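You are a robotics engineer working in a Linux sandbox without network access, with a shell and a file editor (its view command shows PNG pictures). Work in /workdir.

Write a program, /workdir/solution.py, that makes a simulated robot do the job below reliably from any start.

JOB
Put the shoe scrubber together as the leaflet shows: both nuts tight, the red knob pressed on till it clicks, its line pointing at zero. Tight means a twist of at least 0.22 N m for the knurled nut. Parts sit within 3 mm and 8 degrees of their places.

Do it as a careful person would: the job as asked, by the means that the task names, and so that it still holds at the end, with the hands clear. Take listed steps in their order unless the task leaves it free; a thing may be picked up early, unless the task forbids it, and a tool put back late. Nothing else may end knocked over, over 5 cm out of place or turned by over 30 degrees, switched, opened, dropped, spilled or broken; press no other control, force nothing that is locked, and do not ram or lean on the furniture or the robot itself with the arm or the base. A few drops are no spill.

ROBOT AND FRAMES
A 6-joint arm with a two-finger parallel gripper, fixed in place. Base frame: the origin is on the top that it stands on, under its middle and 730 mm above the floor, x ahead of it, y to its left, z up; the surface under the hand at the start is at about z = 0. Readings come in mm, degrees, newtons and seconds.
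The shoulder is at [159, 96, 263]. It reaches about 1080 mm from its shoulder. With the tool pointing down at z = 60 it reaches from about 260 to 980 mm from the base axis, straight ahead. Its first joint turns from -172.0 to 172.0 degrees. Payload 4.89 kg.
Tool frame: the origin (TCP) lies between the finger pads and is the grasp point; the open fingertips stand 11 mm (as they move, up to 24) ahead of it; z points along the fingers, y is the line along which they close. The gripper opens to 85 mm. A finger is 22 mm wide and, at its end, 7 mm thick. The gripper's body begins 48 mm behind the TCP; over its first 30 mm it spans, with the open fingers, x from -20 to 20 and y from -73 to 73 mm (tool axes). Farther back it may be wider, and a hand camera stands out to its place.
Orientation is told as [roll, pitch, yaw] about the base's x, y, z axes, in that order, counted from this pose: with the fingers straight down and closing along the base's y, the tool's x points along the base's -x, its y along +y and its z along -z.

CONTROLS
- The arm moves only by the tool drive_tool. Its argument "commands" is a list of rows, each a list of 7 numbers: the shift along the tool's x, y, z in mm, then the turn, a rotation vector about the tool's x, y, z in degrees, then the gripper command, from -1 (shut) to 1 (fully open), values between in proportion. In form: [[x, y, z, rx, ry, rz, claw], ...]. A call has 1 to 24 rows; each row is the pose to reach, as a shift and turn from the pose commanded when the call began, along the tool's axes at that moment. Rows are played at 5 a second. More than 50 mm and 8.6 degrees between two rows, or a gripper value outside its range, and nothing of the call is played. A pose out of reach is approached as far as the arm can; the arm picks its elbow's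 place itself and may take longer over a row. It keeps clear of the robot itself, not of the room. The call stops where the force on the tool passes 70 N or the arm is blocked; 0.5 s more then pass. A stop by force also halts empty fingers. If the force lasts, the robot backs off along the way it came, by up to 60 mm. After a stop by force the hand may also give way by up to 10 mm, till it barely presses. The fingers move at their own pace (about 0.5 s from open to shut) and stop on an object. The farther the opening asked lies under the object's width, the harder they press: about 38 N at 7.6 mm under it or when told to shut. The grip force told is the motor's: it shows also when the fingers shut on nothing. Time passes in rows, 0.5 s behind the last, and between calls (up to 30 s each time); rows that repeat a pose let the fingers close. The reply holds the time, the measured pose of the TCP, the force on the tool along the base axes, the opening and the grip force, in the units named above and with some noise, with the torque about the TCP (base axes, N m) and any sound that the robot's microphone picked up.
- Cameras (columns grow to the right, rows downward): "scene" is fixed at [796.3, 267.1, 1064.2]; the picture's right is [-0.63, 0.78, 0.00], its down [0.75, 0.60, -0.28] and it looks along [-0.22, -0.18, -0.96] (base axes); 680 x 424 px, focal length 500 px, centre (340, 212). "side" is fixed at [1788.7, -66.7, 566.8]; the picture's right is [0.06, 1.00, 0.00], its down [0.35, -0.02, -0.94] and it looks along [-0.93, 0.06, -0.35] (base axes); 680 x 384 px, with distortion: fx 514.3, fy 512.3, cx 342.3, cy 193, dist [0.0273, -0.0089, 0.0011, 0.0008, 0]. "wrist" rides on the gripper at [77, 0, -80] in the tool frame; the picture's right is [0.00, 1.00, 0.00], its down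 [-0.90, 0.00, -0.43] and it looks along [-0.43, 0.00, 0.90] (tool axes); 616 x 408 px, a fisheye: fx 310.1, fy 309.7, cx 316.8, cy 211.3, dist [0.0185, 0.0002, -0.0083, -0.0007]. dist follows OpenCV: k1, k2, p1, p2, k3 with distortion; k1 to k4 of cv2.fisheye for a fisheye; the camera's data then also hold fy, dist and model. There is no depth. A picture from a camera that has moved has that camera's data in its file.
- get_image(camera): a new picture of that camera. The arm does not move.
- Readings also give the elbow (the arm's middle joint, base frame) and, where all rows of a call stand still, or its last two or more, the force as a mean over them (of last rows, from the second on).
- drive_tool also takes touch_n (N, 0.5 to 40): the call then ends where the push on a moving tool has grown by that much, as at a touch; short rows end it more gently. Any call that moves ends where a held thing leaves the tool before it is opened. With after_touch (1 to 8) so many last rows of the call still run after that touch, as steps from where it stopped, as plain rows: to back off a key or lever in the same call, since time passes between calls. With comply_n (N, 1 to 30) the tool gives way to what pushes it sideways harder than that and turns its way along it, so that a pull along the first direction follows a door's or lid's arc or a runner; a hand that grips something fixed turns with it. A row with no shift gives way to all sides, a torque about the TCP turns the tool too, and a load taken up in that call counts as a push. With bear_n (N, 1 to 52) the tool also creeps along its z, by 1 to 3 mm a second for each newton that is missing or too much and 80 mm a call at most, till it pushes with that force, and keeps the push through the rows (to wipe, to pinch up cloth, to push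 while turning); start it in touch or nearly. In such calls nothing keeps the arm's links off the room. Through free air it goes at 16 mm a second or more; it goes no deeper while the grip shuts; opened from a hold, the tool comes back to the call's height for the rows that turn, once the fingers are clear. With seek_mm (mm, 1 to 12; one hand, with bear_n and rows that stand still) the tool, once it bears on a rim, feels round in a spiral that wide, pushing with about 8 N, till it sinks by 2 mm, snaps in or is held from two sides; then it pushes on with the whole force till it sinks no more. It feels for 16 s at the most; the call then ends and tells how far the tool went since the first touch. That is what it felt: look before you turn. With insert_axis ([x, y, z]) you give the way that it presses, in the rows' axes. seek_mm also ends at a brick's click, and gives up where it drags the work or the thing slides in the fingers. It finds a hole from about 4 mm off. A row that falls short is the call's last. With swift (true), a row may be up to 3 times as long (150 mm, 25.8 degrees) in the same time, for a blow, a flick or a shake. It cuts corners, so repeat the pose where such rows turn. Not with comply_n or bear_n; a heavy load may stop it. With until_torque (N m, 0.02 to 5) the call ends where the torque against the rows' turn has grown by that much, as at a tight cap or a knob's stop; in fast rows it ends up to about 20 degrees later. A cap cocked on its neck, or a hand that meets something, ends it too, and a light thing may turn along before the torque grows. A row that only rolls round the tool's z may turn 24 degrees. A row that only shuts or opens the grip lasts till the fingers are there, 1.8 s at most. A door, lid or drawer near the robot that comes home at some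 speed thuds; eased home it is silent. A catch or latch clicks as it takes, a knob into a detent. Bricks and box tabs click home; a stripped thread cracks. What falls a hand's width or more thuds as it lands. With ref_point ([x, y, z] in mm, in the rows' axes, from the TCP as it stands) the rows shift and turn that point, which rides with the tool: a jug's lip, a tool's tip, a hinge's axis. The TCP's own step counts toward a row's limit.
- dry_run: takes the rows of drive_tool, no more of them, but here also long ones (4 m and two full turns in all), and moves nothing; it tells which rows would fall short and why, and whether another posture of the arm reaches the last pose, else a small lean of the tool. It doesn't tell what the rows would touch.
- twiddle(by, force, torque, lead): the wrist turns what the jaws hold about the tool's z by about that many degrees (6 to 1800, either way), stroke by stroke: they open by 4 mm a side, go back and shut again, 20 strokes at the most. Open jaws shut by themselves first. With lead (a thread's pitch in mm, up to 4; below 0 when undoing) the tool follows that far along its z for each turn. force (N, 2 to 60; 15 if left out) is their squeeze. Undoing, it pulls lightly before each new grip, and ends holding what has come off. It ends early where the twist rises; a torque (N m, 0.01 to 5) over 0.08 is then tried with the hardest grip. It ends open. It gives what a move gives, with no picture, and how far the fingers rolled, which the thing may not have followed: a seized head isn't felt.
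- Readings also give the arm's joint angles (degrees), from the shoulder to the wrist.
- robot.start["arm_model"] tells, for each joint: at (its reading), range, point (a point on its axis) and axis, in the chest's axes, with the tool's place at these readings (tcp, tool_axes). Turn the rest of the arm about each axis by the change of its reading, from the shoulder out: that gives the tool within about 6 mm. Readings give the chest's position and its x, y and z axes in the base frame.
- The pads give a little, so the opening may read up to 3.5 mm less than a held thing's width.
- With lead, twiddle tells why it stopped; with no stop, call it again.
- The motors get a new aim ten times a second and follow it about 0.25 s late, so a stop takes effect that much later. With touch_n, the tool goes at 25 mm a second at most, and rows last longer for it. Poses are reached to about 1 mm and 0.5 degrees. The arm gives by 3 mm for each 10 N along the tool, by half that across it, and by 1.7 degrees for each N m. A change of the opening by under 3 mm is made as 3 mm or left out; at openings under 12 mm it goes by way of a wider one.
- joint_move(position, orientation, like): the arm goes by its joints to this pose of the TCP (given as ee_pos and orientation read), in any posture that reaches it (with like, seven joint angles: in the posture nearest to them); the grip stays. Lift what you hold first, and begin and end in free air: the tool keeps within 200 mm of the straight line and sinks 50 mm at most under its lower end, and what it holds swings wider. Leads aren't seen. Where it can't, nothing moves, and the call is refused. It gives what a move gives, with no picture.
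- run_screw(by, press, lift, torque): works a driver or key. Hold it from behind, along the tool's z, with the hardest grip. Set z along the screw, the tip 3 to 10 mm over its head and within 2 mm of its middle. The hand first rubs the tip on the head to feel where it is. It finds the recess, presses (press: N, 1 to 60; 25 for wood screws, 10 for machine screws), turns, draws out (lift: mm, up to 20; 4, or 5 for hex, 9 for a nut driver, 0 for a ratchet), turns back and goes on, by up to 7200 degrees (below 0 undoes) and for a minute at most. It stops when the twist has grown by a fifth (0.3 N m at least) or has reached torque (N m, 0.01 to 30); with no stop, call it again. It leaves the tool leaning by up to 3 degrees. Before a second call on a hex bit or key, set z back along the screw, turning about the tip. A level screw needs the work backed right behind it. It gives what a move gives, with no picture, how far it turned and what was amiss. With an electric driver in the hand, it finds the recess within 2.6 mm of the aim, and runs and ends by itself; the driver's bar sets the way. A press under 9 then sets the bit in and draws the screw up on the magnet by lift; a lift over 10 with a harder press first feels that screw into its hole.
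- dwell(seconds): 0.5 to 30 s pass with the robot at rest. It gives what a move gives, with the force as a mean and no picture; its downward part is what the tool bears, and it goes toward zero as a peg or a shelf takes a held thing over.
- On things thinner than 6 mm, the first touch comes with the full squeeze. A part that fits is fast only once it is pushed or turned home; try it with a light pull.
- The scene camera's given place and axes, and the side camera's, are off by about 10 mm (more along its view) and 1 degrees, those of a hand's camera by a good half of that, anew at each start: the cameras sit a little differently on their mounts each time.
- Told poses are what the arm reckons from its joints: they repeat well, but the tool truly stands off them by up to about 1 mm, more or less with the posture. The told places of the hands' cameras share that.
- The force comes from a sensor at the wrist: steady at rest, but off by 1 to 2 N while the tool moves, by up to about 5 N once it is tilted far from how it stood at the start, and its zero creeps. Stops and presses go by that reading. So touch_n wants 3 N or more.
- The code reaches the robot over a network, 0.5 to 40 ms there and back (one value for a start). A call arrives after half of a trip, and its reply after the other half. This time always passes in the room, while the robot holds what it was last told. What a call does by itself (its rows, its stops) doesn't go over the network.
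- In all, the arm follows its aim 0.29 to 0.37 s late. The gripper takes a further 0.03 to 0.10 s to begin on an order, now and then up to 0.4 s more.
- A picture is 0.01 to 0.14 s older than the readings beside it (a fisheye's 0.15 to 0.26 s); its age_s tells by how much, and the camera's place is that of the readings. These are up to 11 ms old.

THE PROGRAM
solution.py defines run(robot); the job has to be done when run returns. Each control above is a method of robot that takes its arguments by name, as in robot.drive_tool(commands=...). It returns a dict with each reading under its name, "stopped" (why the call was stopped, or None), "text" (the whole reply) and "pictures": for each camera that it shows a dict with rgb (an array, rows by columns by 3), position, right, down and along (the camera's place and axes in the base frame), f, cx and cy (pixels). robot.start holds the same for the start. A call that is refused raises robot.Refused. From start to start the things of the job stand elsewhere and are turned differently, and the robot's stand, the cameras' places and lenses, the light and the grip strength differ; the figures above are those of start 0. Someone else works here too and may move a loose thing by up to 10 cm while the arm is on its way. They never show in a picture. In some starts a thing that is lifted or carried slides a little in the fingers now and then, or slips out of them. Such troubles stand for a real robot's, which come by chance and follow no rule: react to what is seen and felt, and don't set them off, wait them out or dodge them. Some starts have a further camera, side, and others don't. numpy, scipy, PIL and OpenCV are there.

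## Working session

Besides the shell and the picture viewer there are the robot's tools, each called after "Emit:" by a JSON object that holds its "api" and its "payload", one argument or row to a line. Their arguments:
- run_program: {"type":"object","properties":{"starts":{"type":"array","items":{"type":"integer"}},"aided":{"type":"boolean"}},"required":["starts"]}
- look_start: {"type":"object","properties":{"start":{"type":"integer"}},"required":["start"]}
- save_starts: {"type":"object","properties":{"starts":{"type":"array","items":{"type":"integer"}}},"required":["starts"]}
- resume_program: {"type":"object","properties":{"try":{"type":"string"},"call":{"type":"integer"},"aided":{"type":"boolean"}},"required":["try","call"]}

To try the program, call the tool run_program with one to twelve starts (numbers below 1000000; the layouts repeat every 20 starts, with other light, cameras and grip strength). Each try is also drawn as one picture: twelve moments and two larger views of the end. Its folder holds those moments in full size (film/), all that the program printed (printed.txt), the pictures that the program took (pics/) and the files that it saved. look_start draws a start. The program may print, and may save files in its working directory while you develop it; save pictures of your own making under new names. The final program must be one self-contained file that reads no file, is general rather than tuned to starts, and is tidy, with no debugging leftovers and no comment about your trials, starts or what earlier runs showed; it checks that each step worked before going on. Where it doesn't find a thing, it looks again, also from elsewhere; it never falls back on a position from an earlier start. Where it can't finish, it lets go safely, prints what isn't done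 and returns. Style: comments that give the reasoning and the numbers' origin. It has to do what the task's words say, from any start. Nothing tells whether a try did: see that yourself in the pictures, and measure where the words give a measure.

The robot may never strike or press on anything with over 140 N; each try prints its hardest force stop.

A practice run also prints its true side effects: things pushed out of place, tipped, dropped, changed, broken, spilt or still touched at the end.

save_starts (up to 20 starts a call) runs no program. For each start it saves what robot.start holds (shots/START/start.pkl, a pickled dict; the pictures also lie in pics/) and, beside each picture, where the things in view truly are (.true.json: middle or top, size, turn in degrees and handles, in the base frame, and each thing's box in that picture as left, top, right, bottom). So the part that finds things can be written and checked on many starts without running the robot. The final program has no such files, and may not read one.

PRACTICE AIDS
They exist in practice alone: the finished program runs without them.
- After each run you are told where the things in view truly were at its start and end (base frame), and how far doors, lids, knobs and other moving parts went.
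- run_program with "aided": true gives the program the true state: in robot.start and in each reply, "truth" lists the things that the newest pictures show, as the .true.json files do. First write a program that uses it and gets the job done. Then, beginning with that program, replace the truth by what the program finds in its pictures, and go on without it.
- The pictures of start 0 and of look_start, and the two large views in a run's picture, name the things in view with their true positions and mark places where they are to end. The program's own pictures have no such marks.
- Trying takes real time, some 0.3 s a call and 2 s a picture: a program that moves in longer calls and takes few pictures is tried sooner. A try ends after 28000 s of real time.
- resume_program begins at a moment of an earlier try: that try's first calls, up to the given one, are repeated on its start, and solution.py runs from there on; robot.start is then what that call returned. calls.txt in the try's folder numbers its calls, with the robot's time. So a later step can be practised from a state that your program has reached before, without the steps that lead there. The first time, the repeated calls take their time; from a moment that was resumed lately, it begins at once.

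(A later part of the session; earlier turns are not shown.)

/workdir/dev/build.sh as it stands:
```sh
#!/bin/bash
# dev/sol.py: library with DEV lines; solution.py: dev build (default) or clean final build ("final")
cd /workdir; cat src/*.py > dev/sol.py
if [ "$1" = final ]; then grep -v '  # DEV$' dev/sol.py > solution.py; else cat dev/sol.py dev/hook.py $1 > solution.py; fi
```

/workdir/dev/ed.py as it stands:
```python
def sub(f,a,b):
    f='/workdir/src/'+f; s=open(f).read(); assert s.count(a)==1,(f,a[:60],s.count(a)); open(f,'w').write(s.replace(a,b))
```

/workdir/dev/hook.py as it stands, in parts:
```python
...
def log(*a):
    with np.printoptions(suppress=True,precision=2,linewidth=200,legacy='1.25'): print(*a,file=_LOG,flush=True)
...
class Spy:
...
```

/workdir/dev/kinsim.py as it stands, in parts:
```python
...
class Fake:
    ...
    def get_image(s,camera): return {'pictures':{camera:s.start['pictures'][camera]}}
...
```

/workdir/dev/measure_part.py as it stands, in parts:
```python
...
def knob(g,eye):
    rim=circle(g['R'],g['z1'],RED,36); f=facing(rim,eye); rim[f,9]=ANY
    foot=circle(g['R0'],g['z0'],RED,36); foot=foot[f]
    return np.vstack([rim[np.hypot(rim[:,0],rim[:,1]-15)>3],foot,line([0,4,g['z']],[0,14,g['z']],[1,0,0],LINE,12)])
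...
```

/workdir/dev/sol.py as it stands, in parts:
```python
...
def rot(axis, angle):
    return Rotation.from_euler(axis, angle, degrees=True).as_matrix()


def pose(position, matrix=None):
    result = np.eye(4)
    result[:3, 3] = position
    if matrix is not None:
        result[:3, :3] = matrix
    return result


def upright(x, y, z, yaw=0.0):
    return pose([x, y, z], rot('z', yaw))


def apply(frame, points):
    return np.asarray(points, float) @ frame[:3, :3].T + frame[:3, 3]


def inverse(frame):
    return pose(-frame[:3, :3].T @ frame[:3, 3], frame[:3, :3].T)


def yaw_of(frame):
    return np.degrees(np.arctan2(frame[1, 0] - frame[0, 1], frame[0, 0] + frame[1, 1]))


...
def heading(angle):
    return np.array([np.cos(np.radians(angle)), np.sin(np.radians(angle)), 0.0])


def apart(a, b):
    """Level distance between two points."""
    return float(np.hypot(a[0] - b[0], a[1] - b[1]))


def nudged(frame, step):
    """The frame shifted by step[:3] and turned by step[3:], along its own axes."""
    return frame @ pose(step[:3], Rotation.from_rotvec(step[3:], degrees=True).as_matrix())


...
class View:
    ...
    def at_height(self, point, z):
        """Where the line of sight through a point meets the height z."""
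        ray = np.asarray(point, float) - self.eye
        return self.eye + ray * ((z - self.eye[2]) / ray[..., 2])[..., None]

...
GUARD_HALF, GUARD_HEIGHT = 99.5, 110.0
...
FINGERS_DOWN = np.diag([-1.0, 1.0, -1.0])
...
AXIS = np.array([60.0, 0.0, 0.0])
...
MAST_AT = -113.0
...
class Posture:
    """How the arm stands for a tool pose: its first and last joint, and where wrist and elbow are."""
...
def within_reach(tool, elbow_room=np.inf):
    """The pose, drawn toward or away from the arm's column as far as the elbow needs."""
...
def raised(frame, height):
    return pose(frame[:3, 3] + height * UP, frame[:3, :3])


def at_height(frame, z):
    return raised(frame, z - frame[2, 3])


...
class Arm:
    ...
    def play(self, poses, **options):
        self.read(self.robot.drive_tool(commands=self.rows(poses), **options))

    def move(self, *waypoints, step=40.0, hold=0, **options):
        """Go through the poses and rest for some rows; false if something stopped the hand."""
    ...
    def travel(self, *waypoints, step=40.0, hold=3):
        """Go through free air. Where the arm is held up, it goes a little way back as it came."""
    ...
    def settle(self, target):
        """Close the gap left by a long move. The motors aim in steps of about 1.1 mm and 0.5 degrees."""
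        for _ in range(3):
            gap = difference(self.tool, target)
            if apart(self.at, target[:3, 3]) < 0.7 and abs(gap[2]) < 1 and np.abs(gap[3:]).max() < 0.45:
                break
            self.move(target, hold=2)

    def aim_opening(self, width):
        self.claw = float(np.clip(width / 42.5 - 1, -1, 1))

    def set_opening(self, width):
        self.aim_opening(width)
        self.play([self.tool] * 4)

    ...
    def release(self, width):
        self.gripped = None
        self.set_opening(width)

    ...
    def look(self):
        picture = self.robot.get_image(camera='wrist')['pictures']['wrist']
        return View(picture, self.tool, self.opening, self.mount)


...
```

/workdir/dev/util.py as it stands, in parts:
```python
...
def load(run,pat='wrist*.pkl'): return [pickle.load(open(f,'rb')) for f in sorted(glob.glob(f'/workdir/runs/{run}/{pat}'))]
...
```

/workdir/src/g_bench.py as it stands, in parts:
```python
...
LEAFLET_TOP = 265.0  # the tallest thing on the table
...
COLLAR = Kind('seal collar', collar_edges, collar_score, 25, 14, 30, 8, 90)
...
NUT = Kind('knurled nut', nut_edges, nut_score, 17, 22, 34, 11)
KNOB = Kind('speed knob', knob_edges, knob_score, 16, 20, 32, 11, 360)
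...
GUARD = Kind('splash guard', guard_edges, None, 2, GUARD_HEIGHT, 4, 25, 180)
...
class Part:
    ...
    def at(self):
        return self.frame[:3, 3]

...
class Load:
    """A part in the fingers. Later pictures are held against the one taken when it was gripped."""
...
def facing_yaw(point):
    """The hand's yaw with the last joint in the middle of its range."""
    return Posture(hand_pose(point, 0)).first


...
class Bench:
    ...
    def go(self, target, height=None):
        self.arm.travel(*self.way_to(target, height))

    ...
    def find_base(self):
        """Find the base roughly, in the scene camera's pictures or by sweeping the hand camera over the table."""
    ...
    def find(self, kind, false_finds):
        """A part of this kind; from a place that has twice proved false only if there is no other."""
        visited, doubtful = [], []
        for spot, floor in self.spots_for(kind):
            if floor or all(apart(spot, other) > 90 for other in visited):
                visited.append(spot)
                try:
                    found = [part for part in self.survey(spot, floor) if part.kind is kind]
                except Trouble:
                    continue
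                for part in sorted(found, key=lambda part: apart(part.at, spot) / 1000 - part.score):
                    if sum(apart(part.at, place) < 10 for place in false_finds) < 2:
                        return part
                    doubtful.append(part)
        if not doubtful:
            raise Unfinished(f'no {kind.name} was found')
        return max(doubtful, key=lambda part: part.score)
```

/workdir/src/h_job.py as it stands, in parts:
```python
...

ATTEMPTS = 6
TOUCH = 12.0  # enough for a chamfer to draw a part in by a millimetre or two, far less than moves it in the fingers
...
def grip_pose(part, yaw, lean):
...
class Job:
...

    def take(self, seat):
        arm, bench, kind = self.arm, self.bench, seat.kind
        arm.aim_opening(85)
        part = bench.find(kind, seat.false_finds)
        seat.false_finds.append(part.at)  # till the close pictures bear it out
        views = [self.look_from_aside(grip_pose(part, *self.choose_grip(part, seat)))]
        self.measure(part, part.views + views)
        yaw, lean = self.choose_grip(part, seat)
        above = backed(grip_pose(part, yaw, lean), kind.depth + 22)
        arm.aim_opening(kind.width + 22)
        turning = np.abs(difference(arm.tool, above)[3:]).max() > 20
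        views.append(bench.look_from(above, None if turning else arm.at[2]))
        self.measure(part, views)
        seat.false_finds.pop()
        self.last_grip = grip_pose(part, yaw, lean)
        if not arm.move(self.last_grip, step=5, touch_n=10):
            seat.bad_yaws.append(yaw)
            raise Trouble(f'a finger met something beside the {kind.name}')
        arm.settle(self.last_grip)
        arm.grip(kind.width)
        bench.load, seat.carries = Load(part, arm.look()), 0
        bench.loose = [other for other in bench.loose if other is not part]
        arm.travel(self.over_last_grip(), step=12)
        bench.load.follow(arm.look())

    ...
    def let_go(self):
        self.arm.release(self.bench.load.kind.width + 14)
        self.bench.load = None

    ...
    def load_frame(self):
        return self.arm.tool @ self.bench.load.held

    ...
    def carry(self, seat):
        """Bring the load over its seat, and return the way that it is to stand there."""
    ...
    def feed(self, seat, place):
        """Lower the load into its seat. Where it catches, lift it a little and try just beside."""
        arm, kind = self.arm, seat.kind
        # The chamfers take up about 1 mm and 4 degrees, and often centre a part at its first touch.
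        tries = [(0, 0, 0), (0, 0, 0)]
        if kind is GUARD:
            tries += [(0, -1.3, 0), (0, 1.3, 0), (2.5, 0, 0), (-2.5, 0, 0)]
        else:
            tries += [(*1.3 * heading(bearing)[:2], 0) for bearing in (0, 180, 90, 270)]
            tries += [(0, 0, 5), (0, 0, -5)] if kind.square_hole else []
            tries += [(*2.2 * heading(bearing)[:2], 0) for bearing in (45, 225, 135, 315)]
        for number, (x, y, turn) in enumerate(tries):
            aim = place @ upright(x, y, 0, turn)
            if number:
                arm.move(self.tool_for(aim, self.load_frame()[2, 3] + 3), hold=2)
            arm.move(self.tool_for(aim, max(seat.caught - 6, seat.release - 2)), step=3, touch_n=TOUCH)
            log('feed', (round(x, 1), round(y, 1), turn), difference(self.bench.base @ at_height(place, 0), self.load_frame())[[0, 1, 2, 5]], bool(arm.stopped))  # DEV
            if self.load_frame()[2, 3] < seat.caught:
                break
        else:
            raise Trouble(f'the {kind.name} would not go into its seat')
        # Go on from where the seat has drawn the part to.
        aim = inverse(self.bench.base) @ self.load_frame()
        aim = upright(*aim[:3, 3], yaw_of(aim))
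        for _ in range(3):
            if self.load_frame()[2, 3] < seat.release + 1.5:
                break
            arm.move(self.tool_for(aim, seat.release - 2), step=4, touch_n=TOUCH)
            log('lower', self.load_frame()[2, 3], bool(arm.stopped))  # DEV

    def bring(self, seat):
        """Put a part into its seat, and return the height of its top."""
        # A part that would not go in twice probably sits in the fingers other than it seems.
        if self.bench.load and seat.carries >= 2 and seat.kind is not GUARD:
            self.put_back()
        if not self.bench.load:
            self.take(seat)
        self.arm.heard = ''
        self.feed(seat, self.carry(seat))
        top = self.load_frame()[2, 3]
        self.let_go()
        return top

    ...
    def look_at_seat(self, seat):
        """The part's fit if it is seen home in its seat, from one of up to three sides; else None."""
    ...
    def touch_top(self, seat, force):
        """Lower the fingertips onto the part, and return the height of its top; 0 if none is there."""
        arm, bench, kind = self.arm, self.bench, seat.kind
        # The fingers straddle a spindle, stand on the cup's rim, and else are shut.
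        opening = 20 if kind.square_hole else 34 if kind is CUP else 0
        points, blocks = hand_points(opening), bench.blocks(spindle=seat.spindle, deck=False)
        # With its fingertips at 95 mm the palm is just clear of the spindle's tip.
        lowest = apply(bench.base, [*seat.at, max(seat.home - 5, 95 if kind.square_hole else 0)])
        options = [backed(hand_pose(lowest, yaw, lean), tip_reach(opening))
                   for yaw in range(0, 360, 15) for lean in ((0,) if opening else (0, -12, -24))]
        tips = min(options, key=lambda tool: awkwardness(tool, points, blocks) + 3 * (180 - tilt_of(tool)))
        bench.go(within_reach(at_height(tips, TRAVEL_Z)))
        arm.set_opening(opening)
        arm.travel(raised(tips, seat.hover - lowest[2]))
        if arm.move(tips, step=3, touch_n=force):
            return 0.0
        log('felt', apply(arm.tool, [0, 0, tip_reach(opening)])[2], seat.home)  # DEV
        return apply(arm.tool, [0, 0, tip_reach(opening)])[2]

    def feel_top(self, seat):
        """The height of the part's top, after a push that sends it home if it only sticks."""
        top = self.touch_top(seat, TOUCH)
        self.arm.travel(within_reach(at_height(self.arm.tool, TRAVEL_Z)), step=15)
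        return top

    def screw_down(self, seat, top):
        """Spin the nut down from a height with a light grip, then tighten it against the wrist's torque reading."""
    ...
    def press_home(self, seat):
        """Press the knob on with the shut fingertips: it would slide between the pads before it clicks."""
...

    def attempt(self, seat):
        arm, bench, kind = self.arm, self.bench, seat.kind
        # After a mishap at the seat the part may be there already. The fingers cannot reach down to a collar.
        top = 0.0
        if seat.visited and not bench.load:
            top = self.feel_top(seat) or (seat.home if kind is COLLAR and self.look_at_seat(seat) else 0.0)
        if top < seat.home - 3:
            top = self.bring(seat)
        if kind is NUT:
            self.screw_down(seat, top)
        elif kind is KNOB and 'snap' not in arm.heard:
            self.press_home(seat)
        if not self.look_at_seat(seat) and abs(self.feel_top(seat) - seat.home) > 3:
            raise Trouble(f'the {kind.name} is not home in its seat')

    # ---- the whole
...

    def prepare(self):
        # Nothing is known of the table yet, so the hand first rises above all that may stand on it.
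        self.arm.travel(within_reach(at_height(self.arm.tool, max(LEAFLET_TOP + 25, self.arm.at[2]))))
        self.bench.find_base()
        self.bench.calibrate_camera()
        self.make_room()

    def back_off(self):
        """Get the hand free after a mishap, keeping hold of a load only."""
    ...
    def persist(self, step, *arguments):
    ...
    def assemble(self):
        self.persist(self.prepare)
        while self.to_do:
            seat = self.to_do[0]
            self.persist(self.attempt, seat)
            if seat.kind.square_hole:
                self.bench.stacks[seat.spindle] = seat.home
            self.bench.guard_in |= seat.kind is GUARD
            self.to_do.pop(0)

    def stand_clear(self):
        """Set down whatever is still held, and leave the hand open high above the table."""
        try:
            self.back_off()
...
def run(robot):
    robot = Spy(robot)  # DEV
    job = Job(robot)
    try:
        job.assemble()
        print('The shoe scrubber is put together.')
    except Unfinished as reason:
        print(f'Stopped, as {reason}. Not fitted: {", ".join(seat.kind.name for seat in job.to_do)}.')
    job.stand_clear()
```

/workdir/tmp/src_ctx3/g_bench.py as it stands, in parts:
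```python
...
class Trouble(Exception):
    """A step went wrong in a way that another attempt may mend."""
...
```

```bash
cd /workdir/runs; python - <<'E'
import re,glob
def nums(s): return [float(x) for x in re.findall(r'-?\d+\.?\d*(?:e-?\d+)?',s)]
for f in sorted(glob.glob('020*/log.txt')):
    for l in open(f):
        if l.startswith('grip '): k=l[5:16]
        if l.startswith('held'):
            n=nums(l)
            if abs(n[2])>1.6 or max(abs(n[3]),abs(n[4]))>2.5 or (len(n)>10 and abs(n[10])>3): print(f[9:12],k,l.strip())
E
cat ../dev/trueheld.py | head -30
```

```text
124 blue brush  held [ 1.57  1.03 -4.43  0.67  4.61 -0.28] 0.73 0.51 ERR [ 1.2 -0.9 -3. ] yaw 3 tilt 1
124 blue brush  held [-0.32 -0.72 -2.25  1.21 -0.56 -0.  ] 0.91 0.91 ERR [ 0.2 -1.1 -1.1] yaw 1 tilt 1
124 splash guar held [-0.01  0.38 -0.   -0.    0.   -0.27] 0.64 0.64 ERR [-4.5 -4.5 -3.8] yaw -1 tilt 6
# true pose of the carried part in the tool frame for each 'held' picture; prints changes
from util import *
import os
for run in sorted(sum([glob.glob(f'/workdir/runs/{p}*') for p in sys.argv[1:]],[])):
    run=os.path.basename(run); prev=None; n=0
    if not os.path.exists(f'/workdir/runs/{run}/log.txt'): continue
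    try:
      for kind,last,l in events(run,('held','grip')):
        if l.startswith('grip'): prev=None; continue
        v,T=pic(run,last)
        if not T or not [t for t in T if t['name']==kind.name]: continue
        f,t=truth_of(kind,v,T); c=apply(inverse(v.tool),t['centre']); n+=1
        if prev is not None and (np.abs(c-prev[0]).max()>1.7 or abs(t['tilt']-prev[1])>2): print(run,kind.name,last,'moved',c-prev[0],'tilt',prev[1],t['tilt'],'w',v.opening)
        prev=(c,t['tilt'])
    except Exception as e: print(run,'ERR',e)
    print(run,n,'held pictures')
```

```bash
cd /workdir/dev; python - <<'E'
from ed import sub
sub('h_job.py',"ATTEMPTS = 6","ATTEMPTS = 8")
# take: split into finding and picking up
sub('h_job.py',"""    def take(self, seat):
        arm, bench, kind = self.arm, self.bench, seat.kind
        arm.aim_opening(85)
        part = bench.find(kind, seat.false_finds)
""","""    def take(self, seat, part=None):
        \"\"\"Pick up a part for a seat; it is looked for unless it is given.\"\"\"
        arm, bench, kind = self.arm, self.bench, seat.kind
        arm.aim_opening(85)
        part = part or bench.find(kind, seat.false_finds)
""")
sub('h_job.py',"""        tries = [(0, 0, 0), (0, 0, 0)]
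        if kind is GUARD:
            tries += [(0, -1.3, 0), (0, 1.3, 0), (2.5, 0, 0), (-2.5, 0, 0)]
        else:
            tries += [(*1.3 * heading(bearing)[:2], 0) for bearing in (0, 180, 90, 270)]
            tries += [(0, 0, 5), (0, 0, -5)] if kind.square_hole else []
            tries += [(*2.2 * heading(bearing)[:2], 0) for bearing in (45, 225, 135, 315)]
""","""        # The knob's lead-in is poor on the side of its line, so it is aimed a little to the other.
        tries = [(0, -0.8, 0), (0, -1.6, 0)] if kind is KNOB else [(0, 0, 0)]
        tries += [(0, 0, 0)] + [(*1.3 * heading(bearing)[:2], 0) for bearing in (0, 180, 90, 270)]
        tries += [(0, 0, 5), (0, 0, -5)] if kind.square_hole else []
        tries += [(*2.2 * heading(bearing)[:2], 0) for bearing in (45, 225, 135, 315)]
""")
sub('h_job.py','''    def bring(self, seat):
''','''    def feed_guard(self, seat, place):
        """Dip one corner into the channel, run it up to the channel's end, and lower the other corner.

        Fed level, an end that caught would have 100 mm of leverage to swing the guard between the pads.
        """
        arm, bench = self.arm, self.bench
        home, corner = bench.base @ at_height(place, seat.home), bench.load.held

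        def tool(end, x, y, z, tilt):
            """The leading corner is x beyond its place, y beside it and z above it."""
            corner = pose([end * GUARD_HALF, 0, -GUARD_HEIGHT])
            return home @ corner @ pose([end * x, y, z], rot('y', end * tilt)) @ inverse(bench.load.held @ corner)

        def corner_offset():
            corner = [end * GUARD_HALF, 0, -GUARD_HEIGHT]
            return (apply(inverse(home) @ self.load_frame(), corner) - corner) * [end, 1, 1]

        # The end nearer to the fingers leads, if the arm allows. Tilted by 5 degrees, the other is 17 mm higher.
        nearer = np.sign(inverse(bench.load.held)[0, 3])
        end = max((nearer, -nearer), key=lambda end: min(Posture(tool(end, 8, 0, 20, 5)).spare, 3))
        for y in (0, -2, 2, -4, 4):
            arm.move(tool(end, -12, y, 22, 5), step=6, hold=2)
            arm.move(tool(end, -12, y, 4, 5), step=3, touch_n=9)
            log('feed', y, corner_offset(), bool(arm.stopped))  # DEV
            if corner_offset()[2] < 9:
                break
        else:
            raise Trouble('the splash guard would not go into its channel')
        arm.move(tool(end, 8, y, 4, 5), step=3, touch_n=5)
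        x, y, _ = corner_offset()
        log('run up', corner_offset(), bool(arm.stopped))  # DEV
        arm.move(tool(end, x + 1, y, 3, 0), step=3, hold=2)
        arm.move(tool(end, x, y, -2, 0), step=2, touch_n=6)
        log('lower', corner_offset(), self.load_frame()[2, 3], bool(arm.stopped), arm.force)  # DEV
        if self.load_frame()[2, 3] > seat.caught:
            raise Trouble('the splash guard caught on its channel')
        # It stands on its narrow edge, so the fingers stay close till it has come to rest.
        arm.release(GUARD.width + 3)

    def bring(self, seat):
''')
sub('h_job.py',"""        home, corner = bench.base @ at_height(place, seat.home), bench.load.held
""","""        home = bench.base @ at_height(place, seat.home)
""")
sub('h_job.py',"""        self.feed(seat, self.carry(seat))
""","""        feed = self.feed_guard if seat.kind is GUARD else self.feed
        feed(seat, self.carry(seat))
""")
sub('h_job.py',"""max(seat.home - 5, 95 if kind.square_hole else 0)])""","""max(seat.home - 8, 95 if kind.square_hole else 0)])""")
sub('h_job.py',"""        if arm.move(tips, step=3, touch_n=force):
            return 0.0
""","""        rest = arm.force[2]
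        # A top just above the lowest point presses too little to stop the hand.
        if arm.move(tips, step=3, hold=2, touch_n=force) and arm.force[2] - rest < 3:
            return 0.0
""")
sub('h_job.py','''    def attempt(self, seat):
        arm, bench, kind = self.arm, self.bench, seat.kind
        # After a mishap at the seat the part may be there already. The fingers cannot reach down to a collar.
        top = 0.0
        if seat.visited and not bench.load:
            top = self.feel_top(seat) or (seat.home if kind is COLLAR and self.look_at_seat(seat) else 0.0)
        if top < seat.home - 3:
            top = self.bring(seat)
        if kind is NUT:
            self.screw_down(seat, top)
        elif kind is KNOB and 'snap' not in arm.heard:
            self.press_home(seat)
        if not self.look_at_seat(seat) and abs(self.feel_top(seat) - seat.home) > 3:
            raise Trouble(f'the {kind.name} is not home in its seat')
''','''    def steady_guard(self, seat):
        """True once the guard is seen upright. If it leans in its channel, fingers that stop short of it stand it up."""
        arm, bench = self.arm, self.bench
        for _ in range(3):
            if self.look_at_seat(seat):
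                return True
            guard = Part(GUARD, bench.base @ upright(*seat.at, seat.home))
            grip = max((grip_pose(guard, yaw_of(guard.frame) + turn, 0) for turn in (0, 180)),
                       key=lambda tool: Posture(tool).spare)
            arm.aim_opening(30)
            bench.go(raised(grip, 45))
            if not arm.move(grip, step=5, touch_n=10):
                raise Trouble('a finger met the splash guard')
            arm.settle(grip)
            arm.set_opening(GUARD.width + 2)
            arm.set_opening(30)
        return False

    def attempt(self, seat):
        arm, bench, kind = self.arm, self.bench, seat.kind
        # After a mishap at the seat the part may be there already, or stick above it.
        top = 0.0
        if seat.visited and not bench.load:
            top = seat.home if self.look_at_seat(seat) else self.feel_top(seat)
        if top > seat.release + 3:
            self.take(seat, Part(kind, bench.base @ upright(*seat.at, top)))
        if bench.load or top < seat.home - 3:
            top = self.bring(seat)
        if kind is NUT:
            self.screw_down(seat, top)
        elif kind is KNOB and 'snap' not in arm.heard:
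            self.press_home(seat)
        seen = self.steady_guard(seat) if kind is GUARD else self.look_at_seat(seat)
        if not seen and abs(self.feel_top(seat) - seat.home) > 3:
            raise Trouble(f'the {kind.name} is not home in its seat')
''')
sub('h_job.py',"""    def prepare(self):
        # Nothing is known of the table yet, so the hand first rises above all that may stand on it.
        self.arm.travel(within_reach(at_height(self.arm.tool, max(LEAFLET_TOP + 25, self.arm.at[2]))))
        self.bench.find_base()
""","""    def rise(self):
        \"\"\"Nothing is known of the table yet, so the hand first rises above all that may stand on it.\"\"\"
        arm = self.arm
        # Beside the mast, the arm can rise only after it has swung away.
        swing = upright(*AXIS, max(MAST_AT + 15 - Posture(arm.tool).first, 0)) @ pose(-AXIS)
        top = max(LEAFLET_TOP + 25, arm.at[2])
        arm.move(swing @ arm.tool, within_reach(at_height(swing @ arm.tool, top)))

    def prepare(self):
        self.bench.find_base()
""")
sub('h_job.py',"""        self.persist(self.prepare)
        while self.to_do:
""","""        guard = next(seat for seat in self.to_do if seat.kind is GUARD)
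        self.rise()
        self.persist(self.prepare)
        while self.to_do:
""")
sub('h_job.py',"""            self.to_do.pop(0)

""","""            self.to_do.pop(0)
        # Pressing the knob on may have jolted the guard.
        self.persist(self.steady_guard, guard)

""")
sub('h_job.py',"""        print(f'Stopped, as {reason}. Not fitted: {", ".join(seat.kind.name for seat in job.to_do)}.')""",
"""        left = ', '.join(seat.kind.name for seat in job.to_do) or 'the last look at the splash guard'
        print(f'Stopped, as {reason}. Not done: {left}.')""")
sub('g_bench.py','''        """A part of this kind; from a place that has twice proved false only if there is no other."""''',
'''        """A part of this kind. One that scores poorly, or has twice proved false, only if there is no other."""''')
sub('g_bench.py',"if sum(apart(part.at, place) < 10 for place in false_finds) < 2:","if part.score > 0.35 and sum(apart(part.at, place) < 10 for place in false_finds) < 2:")
E
cat > exg.py <<'E'
def run(robot):
    robot=Spy(robot); job=Job(robot); arm,bench=job.arm,job.bench; arm.aim_opening(18)
    arm.mount=np.array([1.68,1.37,-0.11,0.23,-0.08,-0.24]); bench.base=upright(336.7,43.4,0,95.6); bench.stacks=[150,150]
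    job.to_do=job.to_do[10:]; seat,knob,cup=job.to_do; seat.visited=True
    def true(tag):
        robot.get_image(camera='wrist'); t=robot.true('splash guard')[0]; log('TRIAL',tag,t['centre'],t['tilt'])
    log('steady',job.steady_guard(seat)); true('start')
    for err in [(0,0),(3,0),(-3,0),(0,2),(0,-2),(3,2),(-3,-2),(7,-2),(-7,2),(0,3.5)]:
        try:
            home=bench.base@upright(*seat.at,seat.home); guard=Part(GUARD,home); grip=grip_pose(guard,yaw_of(home),0)
            arm.aim_opening(30); bench.go(raised(grip,45)); arm.move(grip,step=5,hold=2); arm.settle(grip); arm.grip(4)
            bench.load=Load(guard,arm.look()); job.last_grip=grip
            arm.travel(raised(arm.tool,26),step=6)
            job.feed_guard(seat,upright(seat.at[0]+err[0],seat.at[1]+err[1],168)); job.let_go(); true(err)
            log('steady',job.steady_guard(seat)); true('after')
        except Trouble as e:
            log('TROUBLE',e); job.back_off(); job.persist(job.attempt,seat); true('mended')
    # tip it on purpose, then mend
    for side in (1,-1):
        home=bench.base@upright(*seat.at,seat.home); grip=grip_pose(Part(GUARD,home),yaw_of(home),0)
        arm.aim_opening(30); bench.go(raised(grip,45)); arm.move(grip,step=5,hold=2); arm.move(nudged(grip,[0,side*18,0,0,0,0]),step=3,hold=2); arm.move(grip,hold=2); true('tipped')
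        log('steady',job.steady_guard(seat)); true('after')
    bench.guard_in=True
    knob.places=lambda z:[upright(*knob.at,z,20)]
    try: job.attempt(knob)
    except Trouble as e: log('TROUBLE',e)
    robot.get_image(camera='wrist'); log(robot.true('speed knob'))
    if not bench.load:
        k=Part(KNOB,bench.base@upright(*knob.at,80)); grip=grip_pose(k,facing_yaw(k.at),0); arm.aim_opening(50); bench.go(raised(grip,40)); arm.move(grip,step=5,hold=2); arm.grip(32)
        for i in range(8):
            arm.play([nudged(arm.tool,[0,0,0,0,0,3])]*3); robot.get_image(camera='wrist'); log('turn',i,yaw_of(arm.tool@pose([0,0,0],FINGERS_DOWN)),arm.twist,robot.true('speed knob')[0]['yaw'],arm.heard)
        arm.release(50); arm.travel(raised(arm.tool,120))
E
./build.sh dev/exg.py
```

```text
(no output)
```

Emit:
{"api": "resume_program", "payload": {
  "try": "020_start129",
  "call": 424,
  "aided": true
}}

```text
start 129: the program ran to its end; ended at 1436 s after 278 calls; force stops 0; side effects: none; picture: runs/022_start129/film.png
truly, at the start (base frame, mm): scrubber base middle [337.0, 43.0, 82.0], turned 96.0 degrees; seal collar middle [328.0, -210.0, 11.0], turned -89.0 degrees; blue brush disc middle [321.0, 429.0, 17.0], turned -74.0 degrees; yellow brush disc middle [226.0, 316.0, 17.0], turned -94.0 degrees; white brush disc middle [420.0, -241.0, 17.0], turned -79.0 degrees; seal collar middle [254.0, -198.0, 11.0], turned -114.0 degrees; blue brush disc middle [404.0, -346.0, 17.0], turned -114.0 degrees; yellow brush disc middle [328.0, 323.0, 17.0], turned -81.0 degrees; white brush disc middle [219.0, 422.0, 17.0], turned -108.0 degrees; splash guard middle [416.0, 382.0, 59.0], turned -86.0 degrees; soap cup middle [306.0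, -351.0, 27.0], turned -99.0 degrees; knurled nut middle [317.0, -281.0, 15.0], turned -99.0 degrees; knurled nut middle [221.0, -277.0, 15.0], turned -130.0 degrees; speed knob middle [230.0, -353.0, 14.0], turned -164.0 degrees; shoe scrubber leaflet middle [633.0, -1.0, 133.0], turned -82.0 degrees
truly, at the end (base frame, mm): scrubber base middle [336.0, 43.0, 82.0], turned 96.0 degrees; seal collar middle [360.0, -55.0, 65.0], turned -84.0 degrees; blue brush disc middle [347.0, 74.0, 85.0], turned -175.0 degrees; yellow brush disc middle [360.0, -55.0, 111.0], turned -176.0 degrees; white brush disc middle [360.0, -55.0, 137.0], turned -85.0 degrees; blue brush disc middle [360.0, -55.0, 85.0], turned -84.0 degrees; yellow brush disc middle [348.0, 75.0, 111.0], turned -84.0 degrees; white brush disc middle [347.0, 75.0, 137.0], turned -174.0 degrees; splash guard middle [278.0, 2.0, 113.0], turned -84.0 degrees; soap cup middle [306.0, -351.0, 27.0], turned -99.0 degrees; knurled nut middle [360.0, -55.0, 161.0], turned -83.0 degrees; knurled nut middle [347.0, 74.0, 161.0], turned -53.0 degrees; speed knob middle [364.0, 171.0, 70.0], turned 113.0 degrees; dark brush tray middle [304.0, 374.0, 9.0], turned -86.0 degrees; shoe scrubber leaflet middle [633.0, -1.0, 133.0], turned -82.0 degrees; pink t-shirt middle [649.0, 413.0, 46.0], its own corners (two of the hem, then the upper outer ends) [[747.0, 371.0, 2.0], [715.0, 390.0, 2.0], [746.0, 453.0, 31.0], [744.0, 439.0, 4.0]], the middle of its top edge [590.0, 435.0, 79.0], 12% lying open
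```

```bash
cd /workdir/runs; grep -v '^  #\|^follow\|^gripped\|  seen' 022_start129/log.txt | sed 's/seated splash guard/sg/; s/ERR.*//' | cut -c1-130 | awk '{printf "%s%s", $0, (/^TRIAL|^turn|^press|^\[|^TROUB/?"\n":" | ")}'; grep -A1 '^lower' 022_start129/log.txt | grep drive | head -3 | cut -c1-150
```

```text
sg [-0.13  0.23 -0.74  0.01] 0.7 37  | steady True | TRIAL start [278.0, 3.0, 113.0] 0
feed 0 [-11.68   0.18   3.75] False | run up [-0.05  0.15  3.03] True | lower [1.27 0.16 0.28] 168.04825429092585 False [-2.2  1.6  3.6] | TRIAL (0, 0) [278.0, 2.0, 113.0] 0
sg [-0.58  0.52  0.08 -0.  ] 0.68 37  | steady True | TRIAL after [278.0, 2.0, 113.0] 0
feed 0 [-12.47   0.4    3.77] False | run up [3.21 0.07 2.98] True | lower [ 4.51 -0.24  0.48] 168.34847233889593 True [-0.1  0.5 -1.2] | TRIAL (3, 0) [278.0, 2.0, 113.0] 1
sg [-0.65  0.57 -0.05  0.01] 0.68 37  | steady True | TRIAL after [278.0, 2.0, 113.0] 0
feed 0 [-11.67   0.2    3.46] False | run up [-3.32  0.19  2.95] True | lower [-2.07 -0.21  0.14] 168.27086108847175 True [-0.9 -0.2  0.2] | TRIAL (-3, 0) [278.0, 2.0, 113.0] 0
sg [-0.46  0.41  0.28 -0.  ] 0.7 37  | steady True | TRIAL after [278.0, 2.0, 113.0] 0
feed 0 [-12.53  -0.25   3.67] False | run up [-0.12 -0.33  3.13] True | lower [ 0.41 -0.54  0.48] 168.52807184032656 True [0.  1.4 0.5] | TRIAL (0, 2) [278.0, 3.0, 113.0] 0
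sg [-0.31  0.45 -1.12 -0.01] 0.62 37  | steady True | TRIAL after [278.0, 3.0, 113.0] 0
feed 0 [-12.05   1.96   4.25] False | run up [0.41 1.66 2.84] True | lower [0.88 1.74 0.04] 168.34687797445685 True [-2.6  0.5 -0.2] | TRIAL (0, -2) [281.0, 3.0, 113.0] 4
sg [ 0.11  0.05 -0.09  0.01] 0.14 37  | sg [ 0.07  0.02 -0.03  0.  ] 0.07 54  | sg [-0.15 -0.01 -0.07 -0.01] 0.19 36  | sg [-0.32  0.52 -1.48 -0.  ] 0.68 38  | steady True | TRIAL after [278.0, 3.0, 113.0] 0
feed 0 [-11.5   -0.42   4.29] False | run up [ 2.71 -0.44  3.07] True | lower [ 3.43 -0.43  0.08] 168.4313349813024 True [ 0.7  0.  -0.1] | TRIAL (3, 2) [278.0, 3.0, 113.0] 0
sg [-0.29  0.52 -1.85 -0.02] 0.65 37  | steady True | TRIAL after [278.0, 3.0, 113.0] 0
feed 0 [-11.63   1.3    4.55] False | run up [-2.89  1.05  3.65] True | lower [-2.37  1.08  0.48] 168.89618656971075 True [-2.7  0.4 -0.1] | TRIAL (-3, -2) [277.0, 3.0, 113.0] 1
sg [-0.32  0.45 -1.16 -0.01] 0.74 38  | steady True | TRIAL after [278.0, 3.0, 113.0] 0
feed 0 [-11.47   1.15   3.93] False | run up [6.76 0.78 3.22] False | lower [7.31 1.28 0.44] 169.1157236143275 True [-4.1  0.8  0.6] | TRIAL (7, -2) [277.0, 3.0, 113.0] 1
sg [-0.1   0.33 -1.5  -0.01] 0.63 38  | steady True | TRIAL after [278.0, 3.0, 113.0] 0
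feed 0 [-12.76  -1.26   4.26] False | run up [-7.18 -1.03  2.68] True | lower [-5.55 -0.92  0.48] 169.02291178586384 True [-0.3  3.1  0.3] | TRIAL (-7, 2) [281.0, 2.0, 113.0] 3
sg [-0.48  0.61 -1.23 -0.03] 0.65 37  | steady True | TRIAL after [278.0, 2.0, 113.0] 0
feed 0 [-11.98  -1.91   3.99] False | run up [-0.2  -1.52  3.04] True | lower [ 0.81 -1.94  0.38] 168.94073587368212 True [2.6 0.8 0.5] | TRIAL (0, 3.5) [276.0, 2.0, 113.0] 3
sg [-0.1   0.08  0.01 -0.  ] 0.03 36  | sg [ 0.06  0.11 -1.09  0.  ] 0.13 54  | sg [0.04 0.04 0.01 0.  ] 0.0 36  | sg [-0.27  0.38 -0.73 -0.  ] 0.66 38  | steady True | TRIAL after [278.0, 2.0, 113.0] 0
TRIAL tipped [275.0, 2.0, 113.0] 3
sg [ 0.01 -0.01 -0.    0.  ] 0.0 38  | sg [ 0.01 -0.09  1.07  0.  ] 0.06 54  | sg [-0.    0.   -0.01  0.  ] 0.0 38  | sg [-0.38  0.43 -0.54 -0.  ] 0.68 38  | steady True | TRIAL after [278.0, 2.0, 113.0] 0
TRIAL tipped [281.0, 2.0, 113.0] 4
sg [ 0.07 -0.03 -0.03  0.  ] 0.13 38  | sg [ 0.05 -0.14 -0.01  0.  ] 0.06 54  | sg [-0.19  0.04 -0.28 -0.01] 0.16 38  | sg [-0.42  0.56 -1.23 -0.01] 0.68 37  | steady True | TRIAL after [278.0, 2.0, 113.0] 0
grip speed knob 9 345 0 | measure [ 229.93 -352.92   27.45] -160.8 0.77 tilted 1.2 0.74 newest 0.84  | grip speed knob 9 0 0 | measure [ 230.42 -353.57   24.88] -163.1 0.79 tilted 1.9 0.72 newest 0.75  | held [-0.04 -0.07 -0.25  0.39 -0.75  0.39] 0.82 0.82  | held [ 1.18 -0.37 -0.64 -0.96  0.82 -1.94] 0.95 0.95  | held [-0.24  0.01  0.29  0.59 -0.33 -1.1 ] 0.95 0.95  | feed (0, -0.8, 0) [ 0.74 -0.52 80.98 -0.07] True | lower 81.88274002803081 False | lower 81.8813173671189 False | lower 81.88094703100825 False | seated speed knob [0.12 0.19 0.57 1.28] 0.54 57  | [{'name': 'speed knob', 'centre': [364.0, 171.0, 70.0], 'size': [32.0, 32.0, 20.0], 'yaw': 113.0, 'tilt':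 0, 'foot_top_z': [60.0, 
turn 0 4.899825466853277 0.75 113.0 snap
turn 1 2.0999999999999996 0.81 113.0 snap
turn 2 -0.8999127334930955 0.78 113.0 snap
turn 3 -4.199912733493096 0.58 113.0 snap
turn 4 -7.399912733493095 0.58 113.0 snap
turn 5 -10.199650933440726 0.72 113.0 snap
turn 6 -12.799825466853276 0.87 113.0 snap
turn 7 -15.299738199947628 1.02 113.0 snap
  #14 drive 4  t 1009.4 [281.0, -18.1, 167.5] [0.2, 0.5, 95.7] F [-1.08, 0.28, -0.21] Tz 0.01 w 5.9 0.0 j -41.2 -39.4 -137.0  
  #30 drive 4  t 1036.3 [281.0, -17.2, 167.7] [0.3, 0.9, 95.7] F [-0.75, 0.22, -0.31] Tz 0.01 w 5.9 0.1 j -40.5 -39.4 -136.3  
  #46 drive 4  t 1061.4 [280.9, -17.5, 168.1] [-0.1, -0.2, 95.6] F [-0.63, 0.08, -0.09] Tz 0.0 w 5.9 0.1 j -42.0 -39.9 -137.5  
```

```bash
cd /workdir; ls; wc -l src/*.py; cat dev/build.sh; cat src/a_head.py src/b_view.py
```

```text
__pycache__
dev
pics
runs
shots
solution.py
src
start0
tmp
   76 src/a_head.py
  161 src/b_view.py
  170 src/c_fit.py
   85 src/d_models.py
  165 src/e_find.py
  254 src/f_arm.py
  396 src/g_bench.py
  566 src/h_job.py
 1873 total
#!/bin/bash
# dev/sol.py: library with DEV lines; solution.py: dev build (default) or clean final build ("final")
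cd /workdir; cat src/*.py > dev/sol.py
if [ "$1" = final ]; then grep -v '  # DEV$' dev/sol.py > solution.py; else cat dev/sol.py dev/hook.py $1 > solution.py; fi
"""Put the shoe scrubber together as its leaflet shows.

Order of the leaflet: seal collars, blue, yellow and white brush discs, knurled
nuts, splash guard, then speed knob and soap cup.

The hand camera is first calibrated against the arm's own motion. Every part is
then found by its colours, measured by fitting its edges, measured again in the
fingers, brought home by feel, and looked at in its place before the next step.

Lengths are in mm, angles in degrees, forces in N. A pose is a 4 x 4 matrix.
"""
import cv2
import numpy as np
from scipy.optimize import least_squares
from scipy.spatial.transform import Rotation

UP = np.array([0.0, 0.0, 1.0])


# ------------------------------------------------------------------ geometry

def wrap(angle, period=360.0):
    return (angle + period / 2) % period - period / 2


def rot(axis, angle):
    return Rotation.from_euler(axis, angle, degrees=True).as_matrix()


def pose(position, matrix=None):
    result = np.eye(4)
    result[:3, 3] = position
    if matrix is not None:
        result[:3, :3] = matrix
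    return result


def upright(x, y, z, yaw=0.0):
    return pose([x, y, z], rot('z', yaw))


def apply(frame, points):
    return np.asarray(points, float) @ frame[:3, :3].T + frame[:3, 3]


def inverse(frame):
    return pose(-frame[:3, :3].T @ frame[:3, 3], frame[:3, :3].T)


def yaw_of(frame):
    return np.degrees(np.arctan2(frame[1, 0] - frame[0, 1], frame[0, 0] + frame[1, 1]))


def tilt_of(frame):
    return np.degrees(np.arccos(np.clip(frame[2, 2], -1, 1)))


def heading(angle):
    return np.array([np.cos(np.radians(angle)), np.sin(np.radians(angle)), 0.0])


def apart(a, b):
    """Level distance between two points."""
    return float(np.hypot(a[0] - b[0], a[1] - b[1]))


def nudged(frame, step):
    """The frame shifted by step[:3] and turned by step[3:], along its own axes."""
    return frame @ pose(step[:3], Rotation.from_rotvec(step[3:], degrees=True).as_matrix())


def difference(start, end):
    """The step for which nudged(start, step) is end."""
    change = inverse(start) @ end
    return np.r_[change[:3, 3], Rotation.from_matrix(change[:3, :3]).as_rotvec(degrees=True)]


# ------------------------------------------------------------------ pictures

class View:
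    """A picture with its camera. The hand camera's also knows the tool's pose."""

    def __init__(self, picture, tool=None, opening=85.0, mount=np.zeros(6)):
        self.rgb = np.asarray(picture['rgb'], np.uint8)
        self.smooth = cv2.GaussianBlur(self.rgb.astype(np.float32), (0, 0), 0.7)
        self.focal = np.array([picture['f'], picture.get('fy', picture['f'])], float)
        self.centre = np.array([picture['cx'], picture['cy']], float)
        self.fisheye = picture.get('model') == 'fisheye'
        self.dist = np.asarray(picture.get('dist', np.zeros(4)), float)
        u, _, v = np.linalg.svd(np.stack([picture[k] for k in ('right', 'down', 'along')], 1))
        self.told = pose(picture['position'], u @ v)
        self.tool, self.opening = tool, opening
        self.remount(mount)

    def remount(self, mount):
        self.frame = nudged(self.told, mount)
        self.eye = self.frame[:3, 3]

    def bend(self, angle):
        """Factor by which the fisheye stretches a ray's angle off the axis."""
        a2, k = angle * angle, self.dist
        return 1 + a2 * (k[0] + a2 * (k[1] + a2 * (k[2] + a2 * k[3])))

    def project(self, points):
        q = (np.asarray(points, float) - self.eye) @ self.frame[:3, :3]
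        if self.fisheye:
            radius = np.hypot(q[..., 0], q[..., 1]) + 1e-9
            angle = np.minimum(np.arctan2(radius, q[..., 2]), 1.4)
            scale = angle * self.bend(angle) / radius
        else:
            scale = 1 / np.maximum(q[..., 2], 1e-3)
        return q[..., :2] * scale[..., None] * self.focal + self.centre

    def own_rays(self, pixels):
        m = (np.asarray(pixels, float) - self.centre) / self.focal
        radius = np.hypot(m[..., 0], m[..., 1]) + 1e-9
        angle = radius if self.fisheye else np.arctan(radius)
        if self.fisheye:
            for _ in range(6):
                angle = radius / self.bend(angle)
        return np.concatenate([m * (np.sin(angle) / radius)[..., None], np.cos(angle)[..., None]], -1)

    def at_height(self, point, z):
        """Where the line of sight through a point meets the height z."""
        ray = np.asarray(point, float) - self.eye
        return self.eye + ray * ((z - self.eye[2]) / ray[..., 2])[..., None]

    def sees(self, points):
        """Which points lie in the picture and are not behind the fingers."""
        points = np.asarray(points, float)
        uv = self.project(points)
        rows, columns = self.rgb.shape[:2]
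        seen = (uv[..., 0] > 3) & (uv[..., 0] < columns - 4) & (uv[..., 1] > 3) & (uv[..., 1] < rows - 4)
        if self.fisheye:
            # The lens's image circle ends 1.06 rad off its axis.
            seen &= np.linalg.norm((uv - self.centre) / self.focal, axis=-1) < 1.03
        if self.tool is not None:
            to_tool = inverse(self.tool)
            eye, ends = apply(to_tool, self.eye), apply(to_tool, points)
            for low, high in finger_boxes(self.opening):
                seen &= ~crosses_box(eye, ends, low, high)
        return seen

    def sample(self, uv):
        uv = np.asarray(uv, np.float32)
        return cv2.remap(self.smooth, uv[..., 0], uv[..., 1], cv2.INTER_CUBIC, borderMode=cv2.BORDER_REPLICATE)

    def flatten(self, frame, half_x, half_y, cell):
        """The x-y plane of a frame as a map (rows along y), its seen cells and their points."""
        x, y = np.meshgrid(np.arange(-half_x, half_x + cell / 2, cell), np.arange(-half_y, half_y + cell / 2, cell))
        points = apply(frame, np.stack([x, y, 0 * x], -1))
        return self.sample(self.project(points)), self.sees(points), points


def tip_reach(opening):
    """How far the fingertips stand ahead of the TCP: they swing on 57 mm links, from 11 to 24 mm."""
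    return np.sqrt(56.8 ** 2 - (opening / 2 - 5.4) ** 2) - 32.3


def finger_boxes(opening):
    """Boxes, in the tool's axes, around the pads, the knuckles and the palm."""
    tip, inner = tip_reach(opening), opening / 2
    boxes = [([-22, -75, -90], [22, 75, -46])]
    for side in (-1, 1):
        for x, y0, y1, z0, z1 in ((12, inner - 0.5, inner + 13, tip - 40, tip + 1.5),
                                  (21, inner - 9, inner + 36, -50, tip - 37)):
            boxes.append(([-x, min(side * y0, side * y1), z0], [x, max(side * y0, side * y1), z1]))
    return boxes


def crosses_box(eye, ends, low, high):
    """Whether the lines from eye to ends pass through an axis-parallel box."""
    way = ends - eye
    way = np.where(np.abs(way) < 1e-9, 1e-9, way)
    a, b = (np.asarray(low) - eye) / way, (np.asarray(high) - eye) / way
    enter, leave = np.minimum(a, b).max(-1), np.maximum(a, b).min(-1)
    return (enter < leave) & (enter < 1) & (leave > 0)


def calibrate(views):
    """The hand camera's true seat (a step in its own axes) and the number of matches that agree with it.

    The arm's motion between pictures is known, so the two rays to any spot seen
    twice must meet; the seat is the one that makes them meet best.
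    """
    sift = cv2.SIFT_create(1500, contrastThreshold=0.015, enable_precise_upscale=True)
    spots = []
    for view in views:
        view.remount(np.zeros(6))
        keys, looks = sift.detectAndCompute(cv2.cvtColor(view.smooth, cv2.COLOR_RGB2GRAY).astype(np.uint8), None)
        rays = view.own_rays(np.array([k.pt for k in keys]))
        clear = view.sees(apply(view.frame, rays * 300))
        spots.append((rays[clear], looks[clear]))
    first, second, rays_a, rays_b = [], [], [], []
    for i, one in enumerate(views):
        for j, other in enumerate(views[:i]):
            pairs = [(m.queryIdx, m.trainIdx) for m, n in cv2.BFMatcher().knnMatch(spots[i][1], spots[j][1], k=2)
                     if m.distance < 0.75 * n.distance]
            if not pairs:
                continue
            a, b = spots[i][0][np.array(pairs)[:, 0]], spots[j][0][np.array(pairs)[:, 1]]
            p, q = closest_points(one.eye, a @ one.frame[:3, :3].T, other.eye, b @ other.frame[:3, :3].T)
            # True matches lie on the table's things, and miss by no more than the seat's error explains.
            ceiling = min(one.eye[2], other.eye[2]) - 60
            sound = (np.linalg.norm(p - q, axis=1) < 30) & (p[:, 2] > -60) & (p[:, 2] < ceiling)
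            first += [i] * sound.sum()
            second += [j] * sound.sum()
            rays_a.append(a[sound])
            rays_b.append(b[sound])
    if len(first) < 60:
        return np.zeros(6), 0
    rays_a, rays_b = np.vstack(rays_a), np.vstack(rays_b)

    def misses(seat):
        frames = np.array([nudged(view.told, seat) for view in views])
        a = np.einsum('nij,nj->ni', frames[first, :3, :3], rays_a)
        b = np.einsum('nij,nj->ni', frames[second, :3, :3], rays_b)
        between = frames[second, :3, 3] - frames[first, :3, 3]
        across_a, across_b = np.cross(between, a), np.cross(between, b)
        return views[0].focal[0] * (across_a * b).sum(1) / np.sqrt((across_a ** 2 + across_b ** 2).sum(1))

    # The seat is off by about 5 mm and 0.6 degrees; that weak pull settles what the views leave open.
    pull = 0.3 / np.array([5, 5, 5, 0.6, 0.6, 0.6])
    seat = np.zeros(6)
    for pixels in (4, 1, 0.5):
        seat = least_squares(lambda s: np.r_[misses(s), s * pull], seat, loss='cauchy', f_scale=pixels).x
    return seat, int((np.abs(misses(seat)) < 0.8).sum())


def closest_points(start_a, rays_a, start_b, rays_b):
    between = start_b - start_a
    cos = (rays_a * rays_b).sum(-1)
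    along_a, along_b = rays_a @ between, rays_b @ between
    sin2 = 1 - cos * cos + 1e-9
    return (start_a + rays_a * ((along_a - cos * along_b) / sin2)[..., None],
            start_b + rays_b * ((cos * along_a - along_b) / sin2)[..., None])
```

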